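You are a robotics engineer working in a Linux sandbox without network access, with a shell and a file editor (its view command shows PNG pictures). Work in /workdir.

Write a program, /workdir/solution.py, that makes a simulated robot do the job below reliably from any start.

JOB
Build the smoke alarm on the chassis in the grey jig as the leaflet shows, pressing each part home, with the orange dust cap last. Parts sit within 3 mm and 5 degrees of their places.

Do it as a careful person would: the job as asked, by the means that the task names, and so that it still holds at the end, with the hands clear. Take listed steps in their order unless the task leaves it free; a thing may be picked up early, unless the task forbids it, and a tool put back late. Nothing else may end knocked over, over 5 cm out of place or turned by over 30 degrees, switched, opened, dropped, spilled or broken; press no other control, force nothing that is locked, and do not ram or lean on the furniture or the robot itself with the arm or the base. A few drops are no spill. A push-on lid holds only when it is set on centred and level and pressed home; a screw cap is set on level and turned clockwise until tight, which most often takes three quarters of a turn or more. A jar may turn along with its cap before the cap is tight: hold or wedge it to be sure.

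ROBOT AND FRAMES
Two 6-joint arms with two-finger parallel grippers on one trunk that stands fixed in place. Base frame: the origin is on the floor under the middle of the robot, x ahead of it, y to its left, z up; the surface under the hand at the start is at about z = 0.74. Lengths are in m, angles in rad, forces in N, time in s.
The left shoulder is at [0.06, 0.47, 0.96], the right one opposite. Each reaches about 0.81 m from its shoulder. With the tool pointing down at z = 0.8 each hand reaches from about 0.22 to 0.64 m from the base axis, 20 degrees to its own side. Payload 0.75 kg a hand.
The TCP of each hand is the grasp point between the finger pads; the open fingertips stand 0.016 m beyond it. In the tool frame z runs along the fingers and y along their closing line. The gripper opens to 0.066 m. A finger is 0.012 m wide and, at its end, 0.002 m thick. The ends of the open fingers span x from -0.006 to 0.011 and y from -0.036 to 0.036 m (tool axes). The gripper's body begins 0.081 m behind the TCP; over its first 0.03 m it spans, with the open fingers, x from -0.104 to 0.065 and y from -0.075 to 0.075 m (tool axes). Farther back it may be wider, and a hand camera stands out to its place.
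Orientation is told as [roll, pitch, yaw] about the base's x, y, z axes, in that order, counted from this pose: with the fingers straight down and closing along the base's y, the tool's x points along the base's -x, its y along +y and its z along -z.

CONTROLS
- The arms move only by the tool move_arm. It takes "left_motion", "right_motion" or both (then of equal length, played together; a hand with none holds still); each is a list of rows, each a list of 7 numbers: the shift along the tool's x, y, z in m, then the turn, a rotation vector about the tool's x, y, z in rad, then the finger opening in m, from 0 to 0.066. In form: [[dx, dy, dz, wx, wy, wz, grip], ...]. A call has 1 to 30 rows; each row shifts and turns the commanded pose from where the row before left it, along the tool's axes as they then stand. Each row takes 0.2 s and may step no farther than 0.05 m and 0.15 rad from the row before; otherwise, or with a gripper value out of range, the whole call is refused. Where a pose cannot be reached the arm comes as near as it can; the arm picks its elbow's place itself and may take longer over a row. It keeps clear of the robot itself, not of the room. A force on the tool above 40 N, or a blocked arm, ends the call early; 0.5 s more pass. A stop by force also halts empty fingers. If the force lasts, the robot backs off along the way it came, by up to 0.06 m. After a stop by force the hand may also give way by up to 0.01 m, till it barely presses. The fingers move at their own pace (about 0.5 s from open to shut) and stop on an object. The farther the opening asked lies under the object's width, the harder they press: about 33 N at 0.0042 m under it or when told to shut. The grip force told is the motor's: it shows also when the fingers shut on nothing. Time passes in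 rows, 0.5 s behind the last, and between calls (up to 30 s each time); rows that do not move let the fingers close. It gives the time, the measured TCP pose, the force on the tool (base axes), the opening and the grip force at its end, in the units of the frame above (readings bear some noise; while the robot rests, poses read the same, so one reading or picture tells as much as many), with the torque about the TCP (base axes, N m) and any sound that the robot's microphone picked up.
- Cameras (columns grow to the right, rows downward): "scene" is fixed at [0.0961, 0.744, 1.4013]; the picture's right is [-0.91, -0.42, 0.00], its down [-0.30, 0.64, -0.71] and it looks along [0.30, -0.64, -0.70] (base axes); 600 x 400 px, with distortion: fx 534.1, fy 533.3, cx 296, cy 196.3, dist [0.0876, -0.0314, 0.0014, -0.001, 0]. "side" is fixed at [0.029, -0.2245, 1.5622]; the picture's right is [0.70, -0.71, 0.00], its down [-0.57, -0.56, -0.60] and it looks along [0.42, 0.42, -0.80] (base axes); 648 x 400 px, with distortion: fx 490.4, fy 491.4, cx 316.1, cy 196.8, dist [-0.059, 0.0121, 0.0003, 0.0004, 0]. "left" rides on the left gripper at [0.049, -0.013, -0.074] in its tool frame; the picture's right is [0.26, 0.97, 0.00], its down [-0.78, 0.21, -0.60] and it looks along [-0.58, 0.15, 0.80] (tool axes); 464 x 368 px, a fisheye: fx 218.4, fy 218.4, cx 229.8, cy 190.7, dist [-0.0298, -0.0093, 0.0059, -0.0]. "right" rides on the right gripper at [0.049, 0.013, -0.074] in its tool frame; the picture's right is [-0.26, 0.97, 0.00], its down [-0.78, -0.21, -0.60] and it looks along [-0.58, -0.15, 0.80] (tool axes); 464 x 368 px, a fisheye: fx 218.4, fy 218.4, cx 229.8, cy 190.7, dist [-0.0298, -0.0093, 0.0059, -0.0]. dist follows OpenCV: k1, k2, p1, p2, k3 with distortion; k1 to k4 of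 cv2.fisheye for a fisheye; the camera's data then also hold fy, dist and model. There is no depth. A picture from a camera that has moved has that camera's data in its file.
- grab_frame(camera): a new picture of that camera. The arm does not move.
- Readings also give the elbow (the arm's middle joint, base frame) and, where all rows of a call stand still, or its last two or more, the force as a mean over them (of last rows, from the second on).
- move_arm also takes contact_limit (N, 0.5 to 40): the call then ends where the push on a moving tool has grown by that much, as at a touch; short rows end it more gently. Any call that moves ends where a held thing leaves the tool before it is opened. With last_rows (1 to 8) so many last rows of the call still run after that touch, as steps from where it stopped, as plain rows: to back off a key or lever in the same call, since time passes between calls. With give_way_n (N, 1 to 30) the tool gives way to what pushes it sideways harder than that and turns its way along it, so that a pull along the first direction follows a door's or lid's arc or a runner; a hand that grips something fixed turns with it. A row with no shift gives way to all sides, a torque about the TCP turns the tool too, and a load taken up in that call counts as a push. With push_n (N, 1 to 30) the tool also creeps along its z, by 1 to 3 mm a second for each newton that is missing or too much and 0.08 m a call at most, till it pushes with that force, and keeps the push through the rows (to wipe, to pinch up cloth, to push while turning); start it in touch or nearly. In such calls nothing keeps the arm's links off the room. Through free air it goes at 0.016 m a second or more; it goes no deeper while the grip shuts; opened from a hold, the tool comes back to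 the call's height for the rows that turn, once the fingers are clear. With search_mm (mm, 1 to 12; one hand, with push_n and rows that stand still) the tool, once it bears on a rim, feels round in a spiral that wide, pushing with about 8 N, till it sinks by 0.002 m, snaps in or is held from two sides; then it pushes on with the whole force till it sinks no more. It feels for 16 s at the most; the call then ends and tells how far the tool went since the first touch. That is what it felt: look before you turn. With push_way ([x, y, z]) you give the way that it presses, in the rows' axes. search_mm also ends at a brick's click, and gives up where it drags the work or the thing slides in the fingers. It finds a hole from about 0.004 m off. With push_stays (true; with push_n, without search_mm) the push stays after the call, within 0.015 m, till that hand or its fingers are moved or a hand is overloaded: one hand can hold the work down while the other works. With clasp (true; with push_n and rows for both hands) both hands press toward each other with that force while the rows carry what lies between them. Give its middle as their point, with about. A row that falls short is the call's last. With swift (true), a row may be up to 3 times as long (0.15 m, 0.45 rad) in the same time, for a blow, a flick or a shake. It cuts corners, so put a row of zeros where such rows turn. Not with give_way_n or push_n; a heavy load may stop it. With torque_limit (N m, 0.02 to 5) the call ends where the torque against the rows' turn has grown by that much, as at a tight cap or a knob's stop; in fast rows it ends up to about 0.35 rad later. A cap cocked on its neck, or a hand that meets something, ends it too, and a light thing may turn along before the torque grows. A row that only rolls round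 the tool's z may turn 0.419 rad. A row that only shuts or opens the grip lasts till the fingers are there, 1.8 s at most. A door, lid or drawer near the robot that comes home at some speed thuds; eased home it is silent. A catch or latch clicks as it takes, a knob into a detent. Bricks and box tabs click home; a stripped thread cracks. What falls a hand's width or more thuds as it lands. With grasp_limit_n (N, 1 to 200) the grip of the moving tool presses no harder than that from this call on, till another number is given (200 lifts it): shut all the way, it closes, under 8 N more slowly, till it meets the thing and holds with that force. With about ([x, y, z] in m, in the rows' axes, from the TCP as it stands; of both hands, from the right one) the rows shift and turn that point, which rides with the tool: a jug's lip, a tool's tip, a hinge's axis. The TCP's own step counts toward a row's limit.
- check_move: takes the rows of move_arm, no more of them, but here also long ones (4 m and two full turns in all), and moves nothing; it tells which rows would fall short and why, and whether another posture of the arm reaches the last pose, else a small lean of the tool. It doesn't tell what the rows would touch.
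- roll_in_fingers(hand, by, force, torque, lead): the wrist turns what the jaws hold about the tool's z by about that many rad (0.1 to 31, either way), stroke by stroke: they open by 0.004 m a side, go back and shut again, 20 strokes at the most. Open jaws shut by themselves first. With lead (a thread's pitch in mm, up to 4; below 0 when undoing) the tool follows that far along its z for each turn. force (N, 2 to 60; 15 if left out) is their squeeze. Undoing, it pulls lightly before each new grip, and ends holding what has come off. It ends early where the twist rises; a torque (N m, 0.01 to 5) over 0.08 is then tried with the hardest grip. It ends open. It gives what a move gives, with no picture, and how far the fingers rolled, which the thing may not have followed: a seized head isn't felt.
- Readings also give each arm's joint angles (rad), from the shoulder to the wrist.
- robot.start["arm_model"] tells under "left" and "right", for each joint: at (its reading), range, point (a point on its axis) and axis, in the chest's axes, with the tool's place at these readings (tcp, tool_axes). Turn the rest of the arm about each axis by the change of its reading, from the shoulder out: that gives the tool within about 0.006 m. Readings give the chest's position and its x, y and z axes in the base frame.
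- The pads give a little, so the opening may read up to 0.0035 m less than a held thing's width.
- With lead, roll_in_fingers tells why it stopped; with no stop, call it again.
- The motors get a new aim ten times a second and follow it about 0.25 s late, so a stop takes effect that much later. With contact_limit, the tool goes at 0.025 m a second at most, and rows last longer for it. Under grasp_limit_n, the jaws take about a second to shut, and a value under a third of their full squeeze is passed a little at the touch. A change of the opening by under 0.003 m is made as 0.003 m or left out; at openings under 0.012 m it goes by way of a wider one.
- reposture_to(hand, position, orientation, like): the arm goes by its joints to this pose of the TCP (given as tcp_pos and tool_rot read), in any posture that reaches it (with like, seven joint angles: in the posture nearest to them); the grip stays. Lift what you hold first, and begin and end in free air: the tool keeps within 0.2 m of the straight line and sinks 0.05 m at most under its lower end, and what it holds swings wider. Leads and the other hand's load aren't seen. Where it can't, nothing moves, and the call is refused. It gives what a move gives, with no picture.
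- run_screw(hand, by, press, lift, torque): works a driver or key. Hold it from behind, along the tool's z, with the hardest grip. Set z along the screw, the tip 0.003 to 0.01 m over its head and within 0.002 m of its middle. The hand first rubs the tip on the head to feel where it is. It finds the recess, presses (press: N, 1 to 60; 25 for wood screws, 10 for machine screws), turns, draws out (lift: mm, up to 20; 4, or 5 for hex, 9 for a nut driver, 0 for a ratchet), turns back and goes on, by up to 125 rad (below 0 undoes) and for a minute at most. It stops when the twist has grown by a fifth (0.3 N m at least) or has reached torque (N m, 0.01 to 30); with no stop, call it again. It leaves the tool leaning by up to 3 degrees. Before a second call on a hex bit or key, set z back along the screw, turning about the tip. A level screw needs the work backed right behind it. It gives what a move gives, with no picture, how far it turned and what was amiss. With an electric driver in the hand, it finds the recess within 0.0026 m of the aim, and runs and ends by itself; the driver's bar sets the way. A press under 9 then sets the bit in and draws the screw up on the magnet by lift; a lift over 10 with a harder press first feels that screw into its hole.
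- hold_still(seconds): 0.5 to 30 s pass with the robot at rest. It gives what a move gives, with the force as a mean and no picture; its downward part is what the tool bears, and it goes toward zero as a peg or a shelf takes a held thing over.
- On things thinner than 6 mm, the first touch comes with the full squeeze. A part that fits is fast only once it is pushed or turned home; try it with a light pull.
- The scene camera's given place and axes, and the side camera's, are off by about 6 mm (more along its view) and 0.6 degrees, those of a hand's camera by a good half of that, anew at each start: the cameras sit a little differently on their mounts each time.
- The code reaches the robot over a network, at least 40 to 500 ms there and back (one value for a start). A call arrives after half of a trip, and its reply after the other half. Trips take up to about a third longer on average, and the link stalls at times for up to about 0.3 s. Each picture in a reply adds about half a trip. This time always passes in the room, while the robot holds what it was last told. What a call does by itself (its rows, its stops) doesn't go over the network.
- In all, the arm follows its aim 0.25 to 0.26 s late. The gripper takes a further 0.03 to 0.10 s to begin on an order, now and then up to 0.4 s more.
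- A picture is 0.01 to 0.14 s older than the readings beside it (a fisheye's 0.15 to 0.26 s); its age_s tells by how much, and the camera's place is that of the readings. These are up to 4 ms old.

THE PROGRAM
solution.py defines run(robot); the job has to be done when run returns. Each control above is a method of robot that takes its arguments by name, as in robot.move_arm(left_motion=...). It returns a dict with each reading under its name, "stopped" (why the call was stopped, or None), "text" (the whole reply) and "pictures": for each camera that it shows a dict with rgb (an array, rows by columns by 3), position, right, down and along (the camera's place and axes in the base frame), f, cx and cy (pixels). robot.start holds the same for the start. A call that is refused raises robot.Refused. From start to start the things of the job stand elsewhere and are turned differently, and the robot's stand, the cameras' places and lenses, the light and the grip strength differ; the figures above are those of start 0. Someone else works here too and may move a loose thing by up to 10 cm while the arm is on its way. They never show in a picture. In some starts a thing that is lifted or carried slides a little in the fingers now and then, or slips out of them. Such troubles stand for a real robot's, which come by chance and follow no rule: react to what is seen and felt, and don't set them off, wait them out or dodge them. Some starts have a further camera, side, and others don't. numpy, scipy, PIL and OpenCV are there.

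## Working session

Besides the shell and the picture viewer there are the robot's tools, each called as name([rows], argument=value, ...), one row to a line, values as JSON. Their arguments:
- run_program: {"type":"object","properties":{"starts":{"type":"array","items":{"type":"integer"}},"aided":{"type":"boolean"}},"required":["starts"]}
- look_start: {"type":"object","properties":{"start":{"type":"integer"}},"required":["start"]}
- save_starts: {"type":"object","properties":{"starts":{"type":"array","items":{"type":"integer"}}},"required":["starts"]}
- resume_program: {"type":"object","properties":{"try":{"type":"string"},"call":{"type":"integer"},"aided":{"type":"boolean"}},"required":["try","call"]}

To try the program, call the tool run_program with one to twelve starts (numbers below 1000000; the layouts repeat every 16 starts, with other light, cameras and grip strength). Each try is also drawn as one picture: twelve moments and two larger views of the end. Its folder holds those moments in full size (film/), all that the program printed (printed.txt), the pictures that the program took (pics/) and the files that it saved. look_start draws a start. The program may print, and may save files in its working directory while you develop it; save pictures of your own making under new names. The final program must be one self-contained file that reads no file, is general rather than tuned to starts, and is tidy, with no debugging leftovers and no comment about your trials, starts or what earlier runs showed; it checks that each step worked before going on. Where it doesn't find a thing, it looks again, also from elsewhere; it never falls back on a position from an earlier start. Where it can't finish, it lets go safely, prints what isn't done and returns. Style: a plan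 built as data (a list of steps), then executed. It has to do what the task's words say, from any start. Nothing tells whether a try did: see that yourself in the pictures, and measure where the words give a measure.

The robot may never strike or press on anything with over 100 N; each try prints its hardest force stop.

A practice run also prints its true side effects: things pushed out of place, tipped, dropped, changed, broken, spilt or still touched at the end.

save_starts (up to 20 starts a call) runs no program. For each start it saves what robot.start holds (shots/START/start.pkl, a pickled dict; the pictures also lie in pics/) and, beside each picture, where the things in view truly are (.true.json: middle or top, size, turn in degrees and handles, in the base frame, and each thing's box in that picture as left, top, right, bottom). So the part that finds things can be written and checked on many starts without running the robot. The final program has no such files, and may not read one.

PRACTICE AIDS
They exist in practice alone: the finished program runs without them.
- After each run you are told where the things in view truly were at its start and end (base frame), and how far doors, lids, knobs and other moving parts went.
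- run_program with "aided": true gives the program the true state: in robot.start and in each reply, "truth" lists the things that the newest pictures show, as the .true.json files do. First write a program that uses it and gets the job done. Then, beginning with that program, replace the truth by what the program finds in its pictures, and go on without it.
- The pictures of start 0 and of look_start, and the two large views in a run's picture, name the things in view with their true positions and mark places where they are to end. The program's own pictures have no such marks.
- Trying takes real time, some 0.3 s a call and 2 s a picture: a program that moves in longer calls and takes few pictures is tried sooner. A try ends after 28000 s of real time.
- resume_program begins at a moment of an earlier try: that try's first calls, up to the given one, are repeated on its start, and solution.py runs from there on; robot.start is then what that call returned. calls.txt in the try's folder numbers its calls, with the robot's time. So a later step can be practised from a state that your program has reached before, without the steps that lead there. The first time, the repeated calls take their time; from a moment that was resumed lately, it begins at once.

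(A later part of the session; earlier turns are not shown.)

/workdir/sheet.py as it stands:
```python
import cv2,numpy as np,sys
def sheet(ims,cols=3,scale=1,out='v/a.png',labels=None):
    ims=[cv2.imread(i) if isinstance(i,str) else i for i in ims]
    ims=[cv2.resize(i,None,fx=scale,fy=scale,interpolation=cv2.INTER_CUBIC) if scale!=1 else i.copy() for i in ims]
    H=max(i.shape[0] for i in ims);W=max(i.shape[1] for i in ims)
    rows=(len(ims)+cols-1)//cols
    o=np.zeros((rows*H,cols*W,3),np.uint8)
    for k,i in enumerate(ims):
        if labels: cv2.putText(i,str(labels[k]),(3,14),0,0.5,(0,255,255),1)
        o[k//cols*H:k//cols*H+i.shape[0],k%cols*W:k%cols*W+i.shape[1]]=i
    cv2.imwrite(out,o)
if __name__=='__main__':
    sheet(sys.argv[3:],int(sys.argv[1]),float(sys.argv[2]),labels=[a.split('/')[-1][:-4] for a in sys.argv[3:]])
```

```bash
cd /workdir && cat src/j_fitter.py; cat build.py; cat x0.py; cat x5.py; cat dev.py src/dev.py 2>/dev/null
```

```text
from i_scout import *  # dev

# ---------------------------------------------------------------- the plan


@dataclass
class Step:
    """One part to fit, with its lengths in mm and its forces in N.

    The seat is in the carrier's frame. The part meets its socket `travel` above the seat and is above
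    all that it goes over from `clear` on. It is pushed in while it is held, with one force after another.
    If that does not bring it home, it is pressed at `top`, by fingertips `straddle` apart.
    """
    kind: Kind
    carrier: Kind
    seat: tuple
    travel: float
    clear: float
    pushes: tuple
    top: tuple = ()
    straddle: float = 0
    snaps: bool = True
    lying: bool = False

    def __post_init__(self):
        self.seat = frame(rx(-np.pi / 2 * self.lying), np.array(self.seat) * MM)
        self.travel, self.clear, self.straddle = self.travel * MM, self.clear * MM, self.straddle * MM
        self.top = np.array(self.top) * MM
        self.lean = (23 if self.pushes is FIRM else 45) * DEG


LIGHT, FIRM = (8,), (12, 22)
PLAN = [
    Step(BOARD, CHASSIS, (0, 0, 20.5), travel=6, clear=9, pushes=(), top=(0, 0, 5.5)),
    Step(SENSOR, BOARD, (0, -6.8, 1.6), travel=4, clear=4, pushes=FIRM, top=(0, 0, 16)),
    Step(EMITTER, BOARD, (0, 6.8, 1.6), travel=4, clear=14, pushes=FIRM, top=(0, 0, 16)),
    Step(CELL, BOARD, (-30.5, 0, 10.7), travel=9, clear=12, pushes=FIRM, top=(0, -8, 0), lying=True),
    Step(HORN, BOARD, (30.6, 0, 1.6), travel=4, clear=4, pushes=FIRM, top=(0, 0, 14)),
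    Step(CHAMBER, BOARD, (0, 0, 1.6), travel=3, clear=17, pushes=FIRM, top=(0, 0, 25.7)),
    Step(SCREEN, CHAMBER, (0, 0, 2.2), travel=23, clear=24, pushes=LIGHT, top=(0, 0, 19), straddle=34.5, snaps=False),
    Step(PIPE, CHASSIS, (19.55, -33.85, 16.8), travel=12.4, clear=13, pushes=LIGHT, snaps=False),
    Step(PLUNGER, CHASSIS, (-19.55, -33.85, 16.8), travel=12.4, clear=13, pushes=LIGHT, snaps=False),
    Step(COVER, CHASSIS, (0, 0, 17.4), travel=6.5, clear=33, pushes=LIGHT, top=(0, 0, 49)),
    Step(CAP, COVER, (0, 0, 30), travel=19, clear=19, pushes=LIGHT, top=(0, 0, 20.8)),
]

# ---------------------------------------------------------------- taking parts and fitting them

SLIDE = spread([MM, 0.15 * MM, MM], [1, 4, 1])
AIMS = np.array([(0, 0), (0, 0), (1.2, 0), (-1.2, 0), (0, 1), (0, -1), (2.2, 0), (-2.2, 0)]) * MM


class Fitter(Scout):
    def __init__(self, robot):
        super().__init__(robot, [step.kind for step in PLAN])
        self.shunned, self.presses, self.misses = [], 0, 0

    def seat(self, step):
        return self.things[step.carrier].pose @ step.seat

    def offset(self, step):
        """The part's shift from its seat in the base's axes, and the angle between them."""
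        pose, seat = self.things[step.kind].world_pose(), self.seat(step)
        angle = norm(logm(step.kind.alike(pose)[:, :3, :3] @ seat[:3, :3].T)).min()
        return pose[:3, 3] - seat[:3, 3], angle_between(pose[:3, 2], seat[:3, 2]) if step.kind.round else angle

    def sits(self, step, high, aside=2.8 * MM):
        """Whether the part is in its socket, at most that high over its seat."""
        shift, angle = self.offset(step)
        level = angle * min(step.kind.radius, 0.04) < high or step.kind.slender and angle < 20 * DEG
        return norm(shift[:2]) < aside and -6 * MM < shift[2] < high and level

    def heard_snap(self):
        return any(hand.snapped for hand in self.hands)

    # Taking and setting down

    def pick(self, part, transfer):
        hand, pinch = transfer.hand, transfer.pinch

        def aim(height=0.0):
            return raised(part.pose @ transfer.grasp, height)

        def watch():
            if not hand.look().observe(part, self.near(part.middle)):
                raise Setback(f"the {part.name} is not where it was")

        hand.grip = pinch.opening
        top = apply(part.pose, part.kind.points)[:, 2].max() - aim()[2, 3]
        self.travel(hand, aim(top + 0.025))
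        watch()
        hand.go(aim(top + 0.008), stride=0.006, still=2)
        watch()
        self.shunned.append(aim())
        hand.lower(lambda: aim(0.005), 1.5 * MM, radius=0.015)
        hand.look().observe(part, self.near(part.middle))
        hand.lower(aim, 0.8 * MM, radius=0.015)
        hand.set_grip(0, grasp_limit_n=pinch.squeeze)
        trace("gripped", hand.gap / MM, "hand in part", (inv(part.pose) @ hand.pose())[:3, 3] / MM, (aim()[:3, 3] - hand.pose()[:3, 3]) / MM, "lean", lean_of(hand.pose()) / DEG)  # dev
        hand.pinch = pinch
        if not hand.grips():
            raise Setback(f"the fingers missed the {part.name}")
        hand.take(part)
        hand.look().observe(part, self.near(hand.pose()[:3, 3]))
        hand.go(raised(hand.pose(), 0.03), stride=0.01)
        self.gauge(hand, hand.in_camera(SLIDE, MM))
        self.shunned.pop()

    def gauge(self, hand, leeway):
        """Measures how the part lies in the fingers."""
        part, view = hand.held, hand.look()
        hand.check_grip()
        for slide in leeway, hand.in_camera(12 * SLIDE, 4 * MM):
            fit = view.match(part, self.near(hand.pose()[:3, 3]), slide)
            if fit.edges >= 0.6 and fit.colour > 0.3:
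                self.belief.widen(part, slide)
                view.accept(part, fit)
                trace("in hand", apply(hand.in_hand(), hand.pinch.point) / MM, hand.in_hand()[:3, 2], hand.gap / MM); trace_truth(self, part)  # dev
                return
        raise Setback(f"the {part.name} has turned in the fingers")

    def has_slid(self, hand, view):
        """Whether the picture suggests that the part has moved in the fingers."""
        part = hand.held
        hand.check_grip()
        fit = view.match(part, self.near(hand.pose()[:3, 3]), hand.in_camera(SLIDE, 2 * MM))
        before, after = (view.lens.project(apply(T, part.kind.points)) for T in (part.pose, fit.pose))
        trace("SLID?", np.median(norm(after - before)), fit.edges)  # dev
        return np.median(norm(after - before)) > 2.5 or fit.edges < 0.4

    def gauge_again(self, hand):
        """Measures the part in the fingers over a plain patch of the table."""
        spots = self.free_spots(0.03)
        poses = frame(hand.pose()[:3, :3], spots + 0.045 * UP)
        sight = hand.pose()[:3, 3] - hand.camera()[:3, 3]
        poses[:, :2, 3] += sight[:2] / sight[2] * 0.053
        cost = posture_cost(hand, poses, self.relief(), OPEN) + 10 * norm(spots - hand.pose()[:3, 3])
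        if np.isfinite(cost).any():
            self.travel(hand, poses[cost.argmin()])
        self.gauge(hand, hand.in_camera(2 * SLIDE, 3 * MM))

    def release(self, hand):
        """Opens as widely as there is room for, and lifts the fingers clear of the part."""
        part, relief, opening = hand.held, self.relief(), hand.pinch.opening
        while opening > hand.pinch.width + RELEASE and relief.clearance(hand.pose(), finger_cloud(opening), 3) < 0:
            opening -= 2 * MM
        hand.relax()
        hand.let_go(spread(MM, 2))
        hand.set_grip(opening)
        top = apply(part.pose, part.kind.points)[:, 2].max()
        hand.go(raised(hand.pose(), max(top - hand.pose()[2, 3], 0) + 0.02), stride=0.008, free=False)

    def put_down(self, hand, stops):
        """Sets the held part down at the easiest of the stops."""
        stops = np.concatenate([hand.held.kind.alike(stop) for stop in stops])
        cost = posture_cost(hand, hand.pose_for(stops), self.relief(), hand.pinch.width + RELEASE)
        if not cost.min() < 50:
            raise Setback(f"there is no place for the {hand.held.name}")
        stop = stops[cost.argmin()]
        self.travel(hand, raised(hand.pose_for(stop), 0.02))
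        with contextlib.suppress(Setback):
            if self.has_slid(hand, hand.look()):
                self.gauge(hand, hand.in_camera(2 * SLIDE, 3 * MM))
        hand.go(raised(hand.pose_for(stop), 0.007), stride=0.006, still=2)
        hand.lower(lambda: raised(hand.pose_for(stop), -3 * MM), 3 * MM, point=hand.in_hand()[:3, 3])
        self.release(hand)

    def free_spots(self, radius, without=None):
        """Places on the table near the chassis with nothing within the radius."""
        bare = cv2.erode(self.open_table.astype(np.uint8), disc(radius / PITCH / 2 + 2)) > 0
        spots = GRID[::6, ::6][bare[::6, ::6]]
        spots = spots[(np.abs(spots - (0.42, self.base.middle[1], TABLE)) < (0.16, 0.24, 1)).all(1)]
        return spots[self.relief(without).height(spots, int(radius / MM)) < TABLE + MM]

    def stops(self, part, downs):
        """Poses on free patches of the table where the part could be taken anew."""
        kind, spots = part.kind, self.free_spots(part.kind.radius + 0.018, part)
        chosen = list(spots[np.argsort(norm(spots - (0.33, 0, TABLE)))[:1]])
        while 0 < len(chosen) < min(9, len(spots)):
            chosen.append(spots[norm(spots[:, None] - chosen).min(1).argmax()])
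        return [kind.resting(np.array(down), yaw, spot) for spot in chosen for down in set(map(tuple, downs))
                for yaw in ([0] if kind.round and down[2] else np.arange(0, 360, 22.5) * DEG)]

    def fetch(self, step):
        """Picks the part up, and sets it down again at a stop if it cannot go in as it is held."""
        part = self.things[step.kind]
        down = part.nearest_rest()[0]
        stops = self.stops(part, [down, part.kind.rests[0], ON_BACK if down is ON_HEAD else STANDING])
        transfer = plan_transfer(self.hands, part, self.seat(step), step.lean, stops, self.relief(part), self.shunned)
        if transfer is None:
            raise Setback(f"no hand can take the {part.name}")
        self.pick(part, transfer)
        if transfer.stop is not None:
            self.put_down(transfer.hand, [transfer.stop])

    # Fitting

    def insert(self, hand, step):
        """Lowers the held part into its socket and lets go; if it stays on the rim, lifts it for another try."""
        seats = step.kind.alike(self.seat(step))
        cost = fitting_cost(hand, hand.pose_for(seats), self.relief(), hand.pinch, step.lean)
        trace("fitting cost", cost.min(), "lean", lean_of(hand.pose_for(seats[cost.argmin()])) / DEG)  # dev
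        if not cost.min() < 100:
            raise Setback(f"the {step.kind.name} cannot go in as it is held")
        spin = inv(self.seat(step)) @ seats[cost.argmin()]
        sight = hand.pose_for(seats[cost.argmin()]) @ inv(hand.fingers.pose)
        aside = rz(np.arctan2(sight[1, 2], sight[0, 2])) @ np.r_[AIMS[self.misses % len(AIMS)], 0]

        def aim(height):
            return shifted(hand.pose_for(self.seat(step) @ spin), aside + height * UP)

        def watch():
            self.observe_alarm(view := hand.look(), self.base.middle)
            hand.check_grip()
            trace("OFFSET", self.offset(step)[0] / MM, self.offset(step)[1] / DEG, hand.snapped); trace_truth(self, hand.held)  # dev
            return view

        self.travel(hand, aim(step.clear + 0.024))
        if self.has_slid(hand, watch()):
            self.gauge_again(hand)
            self.travel(hand, aim(step.clear + 0.024))
            watch()
        hand.go(aim(step.clear + 0.01), stride=0.006, still=2)
        if self.has_slid(hand, watch()):
            self.gauge(hand, hand.in_camera(SLIDE, 3 * MM))
        trace("DESCEND", aside / MM)  # dev
        foot = hand.in_hand()[:3, 3]
        hand.lower(lambda: aim(-4 * MM), 0.5 * MM, step.travel + 5 * MM, foot, 0 if step.kind.round else step.kind.radius, watch)
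        watch()
        if self.offset(step)[0][2] < step.travel + 2 * MM:
            for force in step.pushes:
                if not hand.snapped:
                    hand.press(force, foot)
            if self.has_slid(hand, watch()) and not hand.snapped:
                self.gauge(hand, hand.in_camera(0.1 * SLIDE, 3 * MM))
            trace("DEPTH", self.offset(step)[0] / MM, hand.snapped)  # dev
            if hand.snapped or self.offset(step)[0][2] < min(3 + 0.3 * self.misses, 5) * MM:
                self.presses = 0
                return self.release(hand)
        self.misses += 1
        hand.relax()
        hand.go(raised(hand.pose(), step.clear + 0.015 - self.offset(step)[0][2]), stride=0.006, free=False)
        if self.misses % 2:
            self.gauge_again(hand)

    def press_home(self, step):
        """Presses on the part with the fingertips, harder and harder until it snaps or they slip."""
        part = self.things[step.kind]
        spin, lean = np.meshgrid(np.arange(0, 360, 15) * DEG, np.arange(-30, 31, 5) * DEG)
        poses = frame(rz(spin) @ ry(lean) @ DOWN, apply(part.pose, step.top) + 2 * MM * UP).reshape(-1, 4, 4)
        relief = self.relief(part)
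        cost = np.array([posture_cost(hand, poses, relief, step.straddle) + 3 * (lean.ravel() / 0.3) ** 2
                         + 0.2 * norm(hand.solve(poses)[0] - hand.joints) for hand in self.hands])
        index, best = np.unravel_index(cost.argmin(), cost.shape)
        hand, R = self.hands[index], poses[best, :3, :3]
        corner = np.array([-4 * MM * np.clip(R[2, 0] / 0.1, -1, 1), 0, 0])

        def aim(height):
            top = step.kind.alike(part.pose) @ np.r_[step.top, 1]
            return frame(R, top[top[:, 2].argmax(), :3] + height * UP - R @ corner)

        hand.grip = step.straddle
        self.presses += 1
        self.travel(hand, aim(0.022))
        self.observe_alarm(hand.look(), self.base.middle)
        hand.go(aim(0.008), stride=0.006, still=2)
        self.observe_alarm(hand.look(), self.base.middle)
        hand.lower(lambda: aim(-5 * MM), 0.8 * MM, 6 * MM, corner)
        touch = hand.pose()[:3, 3]
        trace("tip at", (touch - aim(0)[:3, 3]) / MM, "lean", lean_of(hand.pose()) / DEG)  # dev
        for force in (13, 20, 26, 32) if step.snaps else (10,):
            if not hand.snapped and norm((hand.pose()[:3, 3] - touch)[:2]) < 0.2 * step.kind.radius + MM:
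                hand.press(force, corner)
                trace("tip at", (hand.pose()[:3, 3] - aim(0)[:3, 3]) / MM, hand.snapped)  # dev
        hand.relax()
        hand.go(raised(hand.pose(), 0.03), stride=0.01, free=False)

    def settle(self, step):
        """Notes the part as fitted; from now on it goes with its carrier."""
        part = self.things[step.kind]
        part.fitted = True
        part.tie(self.things[step.carrier], self.seat(step), spread([0.6 * MM, 0.6 * MM, 0.2 * MM], [0.2, 0.2, 1.5]))
        trace("DONE", step.kind.name, self.heard_snap()); trace_truth(self, part)  # dev

    def recover(self):
        """Gets the hands clear, and sets down what one of them still holds."""
        for hand in self.hands:
            if hand in self.parked:
                continue
            hand.set_grip(hand.grip)
            if hand.held and not hand.grips():
                part = hand.held
                hand.let_go(spread(8 * MM, 20))
                part.pose = part.kind.resting(part.kind.rests[0], 0, part.middle, self.support(part.kind, part.middle))
            if not hand.held and hand.grip == 0 and hand.gap > 2 * MM:
                hand.set_grip(hand.gap + RELEASE)
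            hand.go(raised(hand.pose(), max(TABLE + 0.07 - hand.pose()[2, 3], 0.01)), stride=0.01, free=False)
            if hand.held:
                self.put_down(hand, self.stops(hand.held, hand.held.kind.rests[:2]))

    def advance(self, step):
        """Makes the one move that the part's state calls for, and notes if that has brought it home."""
        part = self.things[step.kind]
        if part.holder:
            self.insert(part.holder, step)
        else:
            self.find(part)
            if not step.snaps and self.sits(step, 2.8 * MM):
                return self.settle(step)
            if not self.sits(step, 7 * MM) or not (self.heard_snap() or step.top.size and self.presses < 2):
                for hand in self.hands:
                    hand.snapped = False
                return self.fetch(step)
            if not self.heard_snap():
                self.press_home(step)
        if self.heard_snap() and not part.holder and self.sits(step, 7 * MM, 4 * MM):
            self.settle(step)

    def fit(self, step):
        self.shunned, self.presses, self.misses = [], 0, 0
        for hand in self.hands:
            hand.snapped = False
        self.persist(lambda: self.advance(step), lambda: self.things[step.kind].fitted, 20)

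    def persist(self, move, done, tries):
        """Repeats a move until it has done its work, recovering from each setback."""
        reason = "it took too many moves"
        for _ in range(tries):
            try:
                move()
            except (Setback, np.linalg.LinAlgError, cv2.error) as setback:
                reason = setback
                trace("SETBACK", setback, "" if isinstance(setback, Setback) else traceback.format_exc())  # dev
                with contextlib.suppress(Setback):
                    self.recover()
            if done():
                return
        raise Setback(reason)

    def withdraw(self):
        """Leaves the hands empty and clear."""
        with contextlib.suppress(Setback):
            if any(hand.held for hand in self.hands):
                self.recover()
        for hand in self.hands:
            with contextlib.suppress(Setback):
                if hand.held:
                    self.release(hand)
                self.park(hand)


def run(robot):
    robot = Spy(robot)  # dev
    fitter = Fitter(robot)
    try:
        fitter.persist(fitter.survey, lambda: fitter.open_table is not None, 3)
        fitter.fit = dev_fit(fitter); PLAN[:] = dev_plan(fitter, PLAN)  # dev
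        for step in PLAN:
            fitter.fit(step)
    except Setback as reason:
        print(f"Stopped, because {reason}. Not fitted:", ", ".join(p.name for p in fitter.parts if not p.fitted))
    fitter.withdraw()
    trace_end()  # dev
"python build.py [final | experiment.py]"
import glob,sys,re
final=sys.argv[1:]==['final']
out=[]
for f in sorted(glob.glob('/workdir/src/?_*.py')):
    L=[l for l in open(f) if not(l.startswith('from ') and l.rstrip().endswith('# dev')) and not(final and l.rstrip().endswith('# dev'))]
    out.append(''.join(L).strip('\n'))
if not final:
    out.append(open('/workdir/dev.py').read())
    for f in sys.argv[1:]: out.append(open(f).read())
open('/workdir/solution.py','w').write('\n\n\n'.join(out).rstrip('\n')+'\n')
NAMES={BOARD:'small circuit board',SENSOR:'yellow light sensor',EMITTER:'blue light emitter',CELL:'lithium cell',HORN:'brass horn',CHAMBER:'smoke chamber',SCREEN:'insect screen',PIPE:'red light pipe',PLUNGER:'test plunger',COVER:'alarm cover',CAP:'orange dust cap',CHASSIS:'alarm chassis'}
class Spy:
    "keeps the truth that comes with replies"
    def __init__(s,robot): s.r=robot; s.start=robot.start; s.truth={}; s.note(robot.start); s.Refused=robot.Refused
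    def note(s,r):
        for t in r.get('truth') or []: s.truth[t['name']]=t
        return r
    def __getattr__(s,k): return lambda **kw: s.note(getattr(s.r,k)(**kw))
NAMES[HOLDER]='pink parts holder'; NAMES[REST]='pink board rest'
def trace_truth(job,part):
    T=job.hands[0].robot.truth; t=T.get(NAMES[part.kind]); c=T.get('alarm chassis'); P=part.world_pose(); mid=apply(P,part.kind.middle)
    if not(t and c): return trace('est',part.name,(mid-TABLE*UP)/MM,P[:3,2])
    off=job.base.pose[:3,3]-c['centre']; off[2]=0
    trace('  truth' if part.holder else 'TRUTH',part.name,(np.array(t['centre'])-TABLE*UP)/MM,t['yaw'],t['tilt'],'est-truth',((mid-off-t['centre'])/MM).round(1),'z axis',P[:3,2])
def trace_survey(job,views):
    pack=lambda v:dict(side=v.hand.side,rgb=v.rgb,joints=v.joints,gap=OPEN,stated=v.stated); R=job.hands[0].robot
    pickle.dump(dict(start={k:v for k,v in R.start.items() if k!='truth'},views=[pack(v) for v in views],extra=[],hands={h.side:(h.errors,h.mount,h.fingers.pose) for h in job.hands},cov=job.belief.covariance,base=job.base.pose,truth=R.truth),open('survey.pkl','wb'))
COVERS=[(0.559, 0.332), (0.501, 0.235), (0.454, 0.165), (0.464, 0.299), (0.505, 0.164), (0.475, 0.271), (0.423, 0.304), (0.52, 0.26), (0.577, 0.119), (0.522, 0.134), (0.59, 0.214), (0.547, 0.242), (0.544, 0.36), (0.528, 0.314), (0.563, 0.219), (0.503, 0.245)]
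SUB={}
def dev_plan(job,plan):
    t=job.hands[0].robot.truth.get('alarm cover')
    if not t: return plan
    lay=int(norm(np.array(COVERS)-t['centre'][:2]).argmin())
    return [plan[i] for i in SUB.get(lay,range(len(plan)))]
def dev_fit(job):
    fit=job.fit
    def f(step):
        try: fit(step)
        except Setback as e:
            if not SUB: raise
            print('FAILED',step.kind.name,e); job.withdraw()
        trace_end()
    return f
SUB.update({4:[7,8,9,10],13:[9,10]})
import pickle, time, os, traceback
class _T:
    f=None; n=0; t=0; views=[]; moves=[]; shots=[]; c0=time.process_time(); save=True
def _fmt(a):
    if isinstance(a,(float,np.floating)): return ('%.2f'%a).rstrip('0').rstrip('.')
    if isinstance(a,np.ndarray) and a.ndim==0: return _fmt(float(a))
    if isinstance(a,(list,tuple,np.ndarray)): return '['+' '.join(_fmt(x) for x in a)+']'
    return str(a)
def trace(*a):
    if _T.f is None: _T.f=open('trace.txt','w')
    print('%d|%.0f|%.0f'%(_T.n,_T.t,time.process_time()-_T.c0),*map(_fmt,a),file=_T.f,flush=True)
def trace_view(view):
    _T.n+=1; view.n=_T.n
def trace_fit(view,thing,matcher,fit,expected,pixels,others=(),doubt=None):
    _T.shots.append(dict(n=view.n,name=thing.name,held=bool(thing.holder),expected=expected,doubt=doubt,pose=fit.pose,camera=view.camera,gap=view.hand.gap,side=view.hand.side,fingers=view.hand.fingers.pose,edges=fit.edges,colour=fit.colour,others=[(o.name,view.pose_of(o)) for o in others if o is not thing and view.sees(o)]))
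    d=step_to(fit.pose,expected,apply(expected,thing.kind.middle)); R=view.camera[:3,:3]
    trace('  fit',view.n,thing.name,'held' if thing.holder else '','px',pixels,'e',fit.edges,'c',fit.colour,'d',(R@d[:3]/MM).round(1),(R@d[3:]/DEG).round(1))
    if _T.save and hasattr(matcher,'adapted'):
        P=100*matcher.paint(matcher.drawn(fit.pose),2,0.2)**(1/GAMMA)
        os.makedirs('fits',exist_ok=True)
        cv2.imwrite('fits/%03d_%s.jpg'%(view.n,thing.name.split()[-1]),np.clip(np.hstack([matcher.real,P])[:,:,::-1]*1.25,0,255).astype(np.uint8),[1,92])
def trace_move(hand,before,path,command,heading,stopped,free):
    d=step_to(hand.pose(),hand.pose(path[-1]),hand.pose()[:3,3])
    _T.moves.append(dict(side=hand.side,before=before,goal=path[-1],c0=command[0],c1=command[-1],heading=heading,after=hand.joints,n=len(path),stopped=stopped,free=free,force=hand.force,held=hand.held and hand.held.name))
    trace('    mv',hand.side[0],len(path),((hand.pose()[:3,3]-TABLE*UP)/MM).round(1),'err',(d[:3]/MM).round(1),(d[3:]/DEG).round(1),'F',hand.force)
def trace_reply(reply):
    _T.t=reply['time_s']; e=extra(reply)
    if e: trace('REPLY',e[:300])
def extra(reply):
    return ' / '.join(l for l in reply['text'].split('\n') if l and not l.startswith(('time_s','left_','right_','chest','left joints','right joints','truth','stops so far')))
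def trace_end():
    pickle.dump(_T.moves,open('moves.pkl','wb')); pickle.dump(_T.shots,open('fits.pkl','wb'))
```

```bash
cd /workdir && ls -d tries/* 2>/dev/null | head -80; cat tq.sh tg.sh; grep -h -A0 "gripped" $(ls -d */0*_start*/trace.txt 2>/dev/null | head -0) </dev/null | head; find . -name trace.txt | head -3
```

```text
#!/bin/bash
# tq.sh run_start from to [pattern] [width]
awk -F'|' -v a=$2 -v b=$3 '$1>=a&&$1<=b' runs/$1/trace.txt | grep -E "${4:-plan|gripped|in hand|fitting cost|OFFSET|DESCEND|press|tip at|TRUTH|DONE|SETBACK|REPLY|RIVAL|search}" | sed 's/^\([0-9]*\)|[0-9]*|[0-9]*/\1/' | cut -c1-${5:-130}
#!/bin/bash
# tg.sh run_start pattern [width]
grep -E "$2" runs/$1/trace.txt | cut -c1-${3:-170}
./trace.txt
./runs/025_start8/trace.txt
./runs/019_start17/trace.txt
```

```bash
cd /workdir && cat rp.py pv.py fv.py; free -m; df -h . | tail -1
```

```text
"offline replay of logged fits"
import sys,pickle,glob,json,types,os
sys.path.insert(0,'/workdir/src')
import builtins; builtins.trace=builtins.trace_fit=lambda *a,**k:None
from j_fitter import *
import c_models
np.set_printoptions(precision=2,suppress=True,sign=' ',linewidth=170)
KINDS={k.name:k for k in vars(c_models).values() if isinstance(k,Kind)}
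class Run:
    def __init__(s,name):
        s.name=name; s.fits=pickle.load(open(f'runs/{name}/fits.pkl','rb'))
        s.F=[f for f in sorted(glob.glob(f'runs/{name}/pics/*.png'),key=lambda f:int(f.split('/')[-1].split('_')[0])) if not f.split('/')[-1].startswith('000') and ('left' in f or 'right' in f)]
    def view(s,f):
        p=s.F[f['n']-1]; j=json.load(open(p[:-4]+'.json')); j['rgb']=cv2.imread(p)[:,:,::-1].copy(); v=View(j); v.stated=f['camera']; v.fingers=finger_solids(f['gap']); return v
    def matcher(s,f,solids=None,pose=None,margin=16,swap={}):
        v=s.view(f); k=KINDS[f['name']]
        bodies=[(swap.get(n) or KINDS[n].solids[int(n in('parts holder','board rest')):],P) for n,P in f['others']]+[(v.fingers,f['fingers'])]
        return Matcher(v,solids or k.solids,k.middle,f['pose'] if pose is None else pose,bodies,margin,UP if k.round else None)
def overlay(m,pose,z=3):
    P=100*m.paint(m.drawn(pose),2,0.2)**(1/GAMMA)
    return cv2.resize(np.clip(np.hstack([m.real,P])[:,:,::-1]*1.3,0,255).astype(np.uint8),None,fx=z,fy=z,interpolation=cv2.INTER_CUBIC)
class FakeHand:
    def __init__(s,cam,fp): s.c=cam; s.fingers=types.SimpleNamespace(pose=fp); s.held=None
    def camera(s,j=None,e=None): return s.c
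def raw_view(R,n):
    "a view by picture number, with the camera corrected as in the nearest fit of that hand"
    p=R.F[n-1]; side='left' if 'left' in p else 'right'
    def stated(p):
        j=json.load(open(p[:-4]+'.json')); j['rgb']=cv2.imread(p)[:,:,::-1].copy(); return View(j)
    f=min((f for f in R.fits if f['side']==side),key=lambda f:abs(f['n']-n)); v=stated(p)
    cam=v.stated@inv(stated(R.F[f['n']-1]).stated)@f['camera']
    v.hand=FakeHand(cam,f['fingers']); v.joints=None; v.fingers=finger_solids(OPEN); return v
def thing(kind,pose=None):
    t=Thing(Belief(),kind); t.pose=pose
    if kind in(HOLDER,REST): t.solids=t.solids[1:]
    return t
def stack(ims,cols=2):
    rows=[]
    for k in range(0,len(ims),cols):
        r=ims[k:k+cols]; h=max(i.shape[0] for i in r); rows.append(np.hstack([np.pad(i,((0,h-i.shape[0]+4),(0,8),(0,0))) for i in r]))
    w=max(i.shape[1] for i in rows)
    cv2.imwrite('v/a.png',np.vstack([np.pad(i,((0,0),(0,w-i.shape[1]),(0,0))) for i in rows]))
"pv.py run n n n : the program's pictures by their trace number"
import sys,glob,cv2
from sheet import sheet
F=[f for f in sorted(glob.glob(f'runs/{sys.argv[1]}/pics/*.png'),key=lambda f:int(f.split('/')[-1].split('_')[0])) if not f.split('/')[-1].startswith('000') and ('left' in f or 'right' in f)]
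N=[int(a) for a in sys.argv[2:]]
sheet([cv2.convertScaleAbs(cv2.imread(F[n-1]),alpha=1.3) for n in N],3,1,labels=N)
"fv.py run name n n n : fit overlays"
import sys,cv2,numpy as np
from sheet import sheet
I=[];L=[]
for n in sys.argv[3:]:
    im=cv2.imread(f'runs/{sys.argv[1]}/fits/{int(n):03d}_{sys.argv[2]}.jpg')
    if im is None: continue
    s=min(520/im.shape[1],300/im.shape[0]); im=cv2.resize(im,None,fx=s,fy=s,interpolation=cv2.INTER_CUBIC)
    c=np.zeros((300,520,3),np.uint8); c[:im.shape[0],:im.shape[1]]=im[:300,:520]; I.append(c); L.append(n)
sheet(I,3,1,labels=L)
               total        used        free      shared  buff/cache   available
Mem:            3984         315        3696          13         193        3669
Swap:              0           0           0
/dev/vda        252G  3.7G   78G   5% /
```

```bash
cd /workdir && for f in runs/0{13,14,15,16,17,18,19,20,21,22}_*/trace.txt; do [ -f $f ] && awk -v f=$f '/ plan /{p=$0} /gripped/{ if (p ~ /cell/) {print f, $0; g=1; n=0; next} } g&&(/SETBACK|in hand|REPLY/){print "     ", $0; g=0}' $f | cut -c1-200; done; grep -h -B8 -A3 "gripped 13" runs/022_start21/trace.txt | cut -c1-170 | head -40
```

```text
runs/016_start17/trace.txt 50|256|87 gripped 14.7 hand in part [-0.13 -0.04 0.37] [-0.08 0.38 -0.04] lean 19.91
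      52|258|88 in hand [-0.55 0.24 -0.19] [0.97 0 -0.26] 14.7
runs/016_start17/trace.txt 58|296|90 gripped 14.5 hand in part [0.1 0.65 0.8] [0.28 0.8 0.6] lean 1.18
      60|298|90 in hand [-0.05 -0.34 -0.4] [-1 0.01 0.02] 14.5
runs/016_start19/trace.txt 134|685|144 gripped 33.6 hand in part [0.22 1.22 0.15] [-0.02 0.07 -1.26] lean 0.49
      136|687|145 SETBACK the cell has turned in the fingers
runs/016_start19/trace.txt 142|733|149 gripped 15.1 hand in part [1.43 1.31 1.26] [-0.77 1.36 -0.98] lean 7.13
      144|735|149 in hand [-0.72 -0.11 -2.11] [-1 0.01 0.02] 15.1
runs/016_start19/trace.txt 150|772|153 gripped 15.3 hand in part [0.69 1.96 -0.14] [0.19 0.1 -0.42] lean 0.58
      152|774|153 in hand [-1.01 -0.1 -2.03] [-1 -0 0.05] 15.3
runs/016_start19/trace.txt 158|813|157 gripped 15.3 hand in part [-0.24 1.76 3.15] [-2.72 1.74 -0.84] lean 1.12
      160|815|158 in hand [0.37 -0.06 -3.34] [-1 0 0.05] 15.3
runs/016_start19/trace.txt 166|848|161 gripped 15.3 hand in part [0.24 2.07 -1.09] [0.54 -0.99 -0.44] lean 0.92
      168|850|162 in hand [-0.93 0.02 -2.07] [-1 0.01 0.04] 15.3
runs/016_start19/trace.txt 174|886|165 gripped 14.7 hand in part [1.57 2.88 -0.58] [0.96 0.13 0.69] lean 0.43
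      176|888|166 in hand [-2.03 -0.18 -2.11] [-1 0 0.03] 14.7
runs/016_start19/trace.txt 182|923|169 gripped 14.5 hand in part [-0.5 1.41 -0.54] [-0.23 -0.97 -1.28] lean 0.64
      184|925|170 in hand [-1.1 -0.01 -0.5] [-1 0 0.05] 14.5
runs/021_start17/trace.txt 67|382|85 gripped 14.7 hand in part [-0.22 0.94 -0.62] [-0.33 -0.58 0.94] lean 21.69
      69|384|85 in hand [0.91 0.21 -0.59] [0.96 -0 -0.27] 14.7
runs/021_start17/trace.txt 75|440|87 gripped 13.2 hand in part [-0.4 -0.58 0.99] [-0.54 0.99 -0.44] lean 0.81
      76|442|87 REPLY stopped in row 3 (left hand): the held thing left the tool; the commanded pose is now the measured one
runs/021_start17/trace.txt 86|494|91 gripped 14.7 hand in part [-0.45 0.95 0.38] [-0.46 0.38 0.94] lean 0.89
      88|496|91 in hand [0.37 -0.22 -0.5] [1 0 -0.03] 14.7
runs/021_start19/trace.txt 196|1087|172 gripped 14.7 hand in part [0.82 0.33 -0.91] [-0.37 1.15 0.39] lean 33.84
      198|1089|173 SETBACK the cell has turned in the fingers 
runs/021_start19/trace.txt 204|1145|177 gripped 15.3 hand in part [1.63 3.21 -1.9] [0.52 -1.83 1.09] lean 1.07
      206|1147|178 in hand [-1.17 -0.1 -4.13] [-1 0.01 0.03] 15.3
runs/021_start19/trace.txt 212|1201|181 gripped 15.3 hand in part [1.79 2.68 1.11] [-0.94 0.61 0.73] lean 2.54
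      214|1203|181 in hand [0.36 -0.02 -3.28] [-1 0.01 0.04] 15.3
runs/021_start19/trace.txt 220|1265|186 gripped 15.1 hand in part [1.65 1.7 0.78] [-0.5 0.83 -0.22] lean 2.17
      222|1267|186 in hand [0.29 -0.07 -1.79] [-1 0.01 0.02] 15.1
runs/021_start19/trace.txt 228|1324|191 gripped 15.3 hand in part [1.37 2.06 0.31] [-0.22 0.28 -0.03] lean 0.86
      230|1326|191 in hand [-0.13 -0.02 -2.46] [-1 0.01 0.03] 15.3
runs/021_start19/trace.txt 236|1383|194 gripped 15.1 hand in part [0.23 2.58 1.16] [-1.5 -0.54 -0.16] lean 0.84
      238|1384|194 in hand [0.93 -0.01 -1.99] [-1 0.01 0.04] 15.1
runs/021_start19/trace.txt 244|1439|197 gripped 15.3 hand in part [1.37 2.96 -0.85] [0.68 -0.58 0.76] lean 1.88
      246|1441|198 in hand [-1.03 -0.08 -2.9] [-1 0.01 0.04] 15.3
runs/021_start19/trace.txt 252|1502|202 gripped 15.3 hand in part [1.72 3.22 1.25] [-1.21 0.32 1.15] lean 4.13
      254|1504|203 in hand [0.53 -0.14 -2.92] [-1 0 0.02] 15.3
runs/021_start19/trace.txt 260|1560|205 gripped 15.3 hand in part [1.41 1.74 0.93] [-0.72 0.69 -0.28] lean 0.53
      262|1562|206 in hand [-0.04 -0.09 -1.84] [-1 0.01 0.02] 15.3
runs/021_start19/trace.txt 268|1617|209 gripped 15.3 hand in part [2.16 3.56 0.1] [-0.04 0.15 1.66] lean 0.97
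      270|1619|209 in hand [-0.85 -0.1 -3.81] [-1 0 0.03] 15.3
runs/021_start19/trace.txt 276|1674|211 gripped 15.1 hand in part [0.98 2.12 -0.43] [0.32 -0.36 -0.18] lean 1.24
      278|1676|212 in hand [-0.52 0.06 -1.91] [-1 0 0.03] 15.1
runs/022_start21/trace.txt 147|706|111 gripped 13.1 hand in part [-0.25 -1.17 -0.49] [0.32 0.41 -1.18] lean 2.97
      148|708|111 REPLY stopped in row 3 (left hand): the held thing left the tool; the commanded pose is now the measured one
runs/022_start21/trace.txt 153|739|113 gripped 13.5 hand in part [0.75 -0.89 0.61] [-0.89 -0.38 -0.89] lean 0.37
      154|741|113 REPLY stopped in row 3 (left hand): the held thing left the tool; the commanded pose is now the measured one
runs/022_start21/trace.txt 159|778|114 gripped 15.1 hand in part [-0.25 -0.54 0.76] [0.06 -0.81 -0.53] lean 22.92
      161|780|114 in hand [-0.17 -0.31 -0.69] [-0.96 0 0.29] 15.1
runs/022_start24/trace.txt 175|1149|134 gripped 15.1 hand in part [-0.32 1.8 -1.47] [1.44 0.45 1.8] lean 20.99
      177|1152|134 in hand [-1.89 -0.05 -1.75] [-0.96 -0 0.29] 15.1
147|699|111   fit 147 cell  px 2.17 e 0.89 c 0.96 d [-0.1 -0.6 0.9] [-0.3 0 0.2]
147|699|111     creep 0 [-0.2 -0.4 4.5] 0.13 lag [0 0 0] [-1.7 3.4 2]
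147|700|111     creep 1 [-0.1 -0.7 4.4] 0.15 lag [-0.2 0.3 -1] [-1.8 2.9 2.6]
147|701|111     creep 2 [-0 -0.7 3.9] 0.15 lag [-0.2 0.6 -1.6] [-1.4 2.3 2.9]
147|702|111     creep 3 [0.5 -1.6 2.6] 0.15 lag [-0.7 1.7 -1.4] [0.1 0.6 1.7]
147|703|111     creep 4 [-0.5 -0.1 1.4] 0.15 lag [-0 1.1 -0.1] [0.5 0.5 1.4]
147|704|111     creep 5 [-0.6 -0 1.2] 0.16 lag [0.3 1.1 -0.9] [-1.3 2.2 1.6]
147|705|111     creep 6 [-0.5 -0.2 0.5] 0.16 lag [0.4 1.3 -1.2] [-1.7 1.9 2.6]
147|706|111 gripped 13.1 hand in part [-0.25 -1.17 -0.49] [0.32 0.41 -1.18] lean 2.97
148|706|111   fit 148 cell held px 2.47 e 0.75 c 0.82 d [0.3 -0.7 1] [0.2 -0 0.8]
148|708|111 REPLY stopped in row 3 (left hand): the held thing left the tool; the commanded pose is now the measured one
148|708|111     mv l 4 [345 61.1 25.6] err [1.1 -1.5 -13.9] [-0.4 -0.1 0.1] F [0.2 -0.8 0]
--
153|731|113   fit 153 cell  px 2.07 e 0.81 c 0.91 d [0.1 0.3 1.1] [1 -0.3 0.4]
153|731|113     creep 0 [-0.1 -0.9 5.1] 0.24 lag [0 0 0] [-0.8 0.2 1.9]
153|733|113     creep 1 [-0.4 -0.5 3.5] 0.28 lag [0.3 -0 0.4] [-0.1 0.6 2.4]
153|734|113     creep 2 [-0.5 -0.5 3.1] 0.28 lag [0.6 0.2 -0.3] [-1.7 2.3 2.5]
153|735|113     creep 3 [-0.3 -0.6 1.8] 0.28 lag [0.6 0.5 0] [-0.5 1.4 1.3]
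153|736|113     creep 4 [1.6 -1.3 1.7] -0.36 lag [-1.1 1.4 -1] [2 -1.5 1.3]
153|737|113     creep 5 [0.9 -0.3 0.8] -0.3 lag [-1.1 1.2 0] [1.5 -2.1 0.7]
153|738|113     creep 6 [0.1 0.6 0.3] -0.35 lag [-0.8 0.4 -0.5] [-1.2 1 1.7]
153|739|113 gripped 13.5 hand in part [0.75 -0.89 0.61] [-0.89 -0.38 -0.89] lean 0.37
154|739|113   fit 154 cell held px 2.48 e 0.68 c 0.81 d [-0.3 0.6 -0.1] [1.6 -0.4 -0.8]
154|741|113 REPLY stopped in row 3 (left hand): the held thing left the tool; the commanded pose is now the measured one
154|741|113     mv l 4 [337.1 64 26.5] err [-0.6 -1.6 -12.8] [-0.3 0.3 -0.2] F [0.6 -1.5 0.6]
```

```bash
cd /workdir && grep -l "search_mm" x*.py; grep -B6 -A12 "search_mm" x6.py | cut -c1-220; grep -E "REPLY|seek|SEEK|DEPTH|OFFSET" runs/023_*/trace.txt runs/024_*/trace.txt | cut -c1-330 | head -30
```

```text
grep: runs/023_*/trace.txt: No such file or directory
grep: runs/024_*/trace.txt: No such file or directory
```

```bash
cd /workdir && ls x*.py; ls runs | tail -12; grep -ln "search_mm" *.py runs/*/solution.py 2>/dev/null
```

```text
x0.py
x1.py
x2.py
x3.py
x4.py
x5.py
x6.py
x7.py
021_start19
021_start20
021_start27
021_start29
021_start31
022_start20
022_start21
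022_start24
022_start29
023_start24
024_start24
025_start8
runs/008_start0/solution.py
runs/008_start11/solution.py
runs/008_start13/solution.py
runs/023_start24/solution.py
runs/024_start24/solution.py
```

```bash
cd /workdir && ls runs/024_start24; grep -B14 -A14 "search_mm" runs/024_start24/solution.py | cut -c1-200; cat runs/024_start24/printed.txt | cut -c1-500 | head -30;  cat runs/023_start24/printed.txt | cut -c1-500 | head -30
```

```text
calls.txt
film
film.png
pics
printed.txt
solution.py
import numpy as np
from scipy.spatial.transform import Rotation
def run(robot):
    def show(tag):
        r=robot.grab_frame(camera='right')
        print(tag,[(t['name'][:12],np.round(np.array(t['centre'])*1e3).tolist(),t['yaw'],t['tilt']) for t in r['truth'] if t['name'] in('yellow light sensor','alarm chassis','small circuit board')])
    show('before')
    r=robot.hold_still(seconds=0.5)
    R=Rotation.from_euler('xyz',r['right_tool_rot']).as_matrix()@np.diag([-1.,1,-1]); print(r['right_tcp_pos'],r['right_ft_force'],r['time_s'])
    r=robot.move_arm(right_motion=[[*map(float,R.T@[0.002,-0.001,0.002]),0,0,0,0]]*3); print(r['right_tcp_pos'],r['right_ft_force'],r['time_s']); show('relaxed')
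    r=robot.move_arm(right_motion=[[0,0,0,0,0,0,0]]*3,push_n=18,search_mm=4,push_way=[float(v) for v in R.T@[0,0,-1]])
    print(r['right_tcp_pos'],r['right_ft_force'],r['time_s'],r['stopped'],[l for l in r['text'].split('\n') if not l.startswith(('time_s','left_','right_','chest','truth'))])
    show('after')
before [('small circui', [520.0, -59.0, 767.0], -89.0, 0), ('yellow light', [511.0, -59.0, 774.0], 91.0, 3), ('alarm chassi', [520.0, -60.0, 758.0], -90.0, 0)]
[0.5115, -0.062, 0.787] [-3.6, -3.6, 8.1] 618.7
[0.5114, -0.0621, 0.787] [-5.4, -4.8, 5.7] 620.1
relaxed [('small circui', [519.0, -59.0, 767.0], -89.0, 0), ('yellow light', [511.0, -60.0, 774.0], 91.0, 4), ('alarm chassi', [519.0, -60.0, 758.0], -90.0, 0)]
[0.5153, -0.0619, 0.7835] [-1.7, -0.6, 3.0] 629.7 stopped in row 3 (right hand): it sank and bears again, or is held from two sides; the commanded pose is now the measured one ["right joints allow a turn about the tool's z of: [2.094, -3.84]", 'the right tool went since the first touch: [0.0039, 0.0004, -0.0038]', 'heard: snap', 'stopped in row 3 (right hand): it sank and bears again, or is held from two sides; the commanded pose is now the measured one']
after [('small circui', [520.0, -59.0, 767.0], -89.0, 0), ('yellow light', [514.0, -60.0, 770.0], 89.0, 4), ('alarm chassi', [521.0, -59.0, 758.0], -90.0, 0)]
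before [('small circui', [520.0, -59.0, 767.0], -89.0, 0), ('yellow light', [268.0, 67.0, 744.0], 157.0, 87), ('alarm chassi', [520.0, -60.0, 758.0], -90.0, 0)]
[0.2687, 0.0644, 0.7603] [-1.9, -3.8, 1.8] 687.2
[0.2696, 0.0634, 0.7597] [-1.5, -6.2, 10.7] 704.7 None ["right hand out of reach, approached as far as the arm can: row 3 (row 3: the arm would meet the robot's body; short by 0.0 m and 0.0 rad)", "right joints allow a turn about the tool's z of: [2.269, 0.0]", 'the right tool went since the first touch: [0.0008, -0.0015, -0.0003]']
after [('small circui', [520.0, -59.0, 767.0], -89.0, 0), ('yellow light', [269.0, 66.0, 744.0], 156.0, 87), ('alarm chassi', [520.0, -60.0, 758.0], -90.0, 0)]
```

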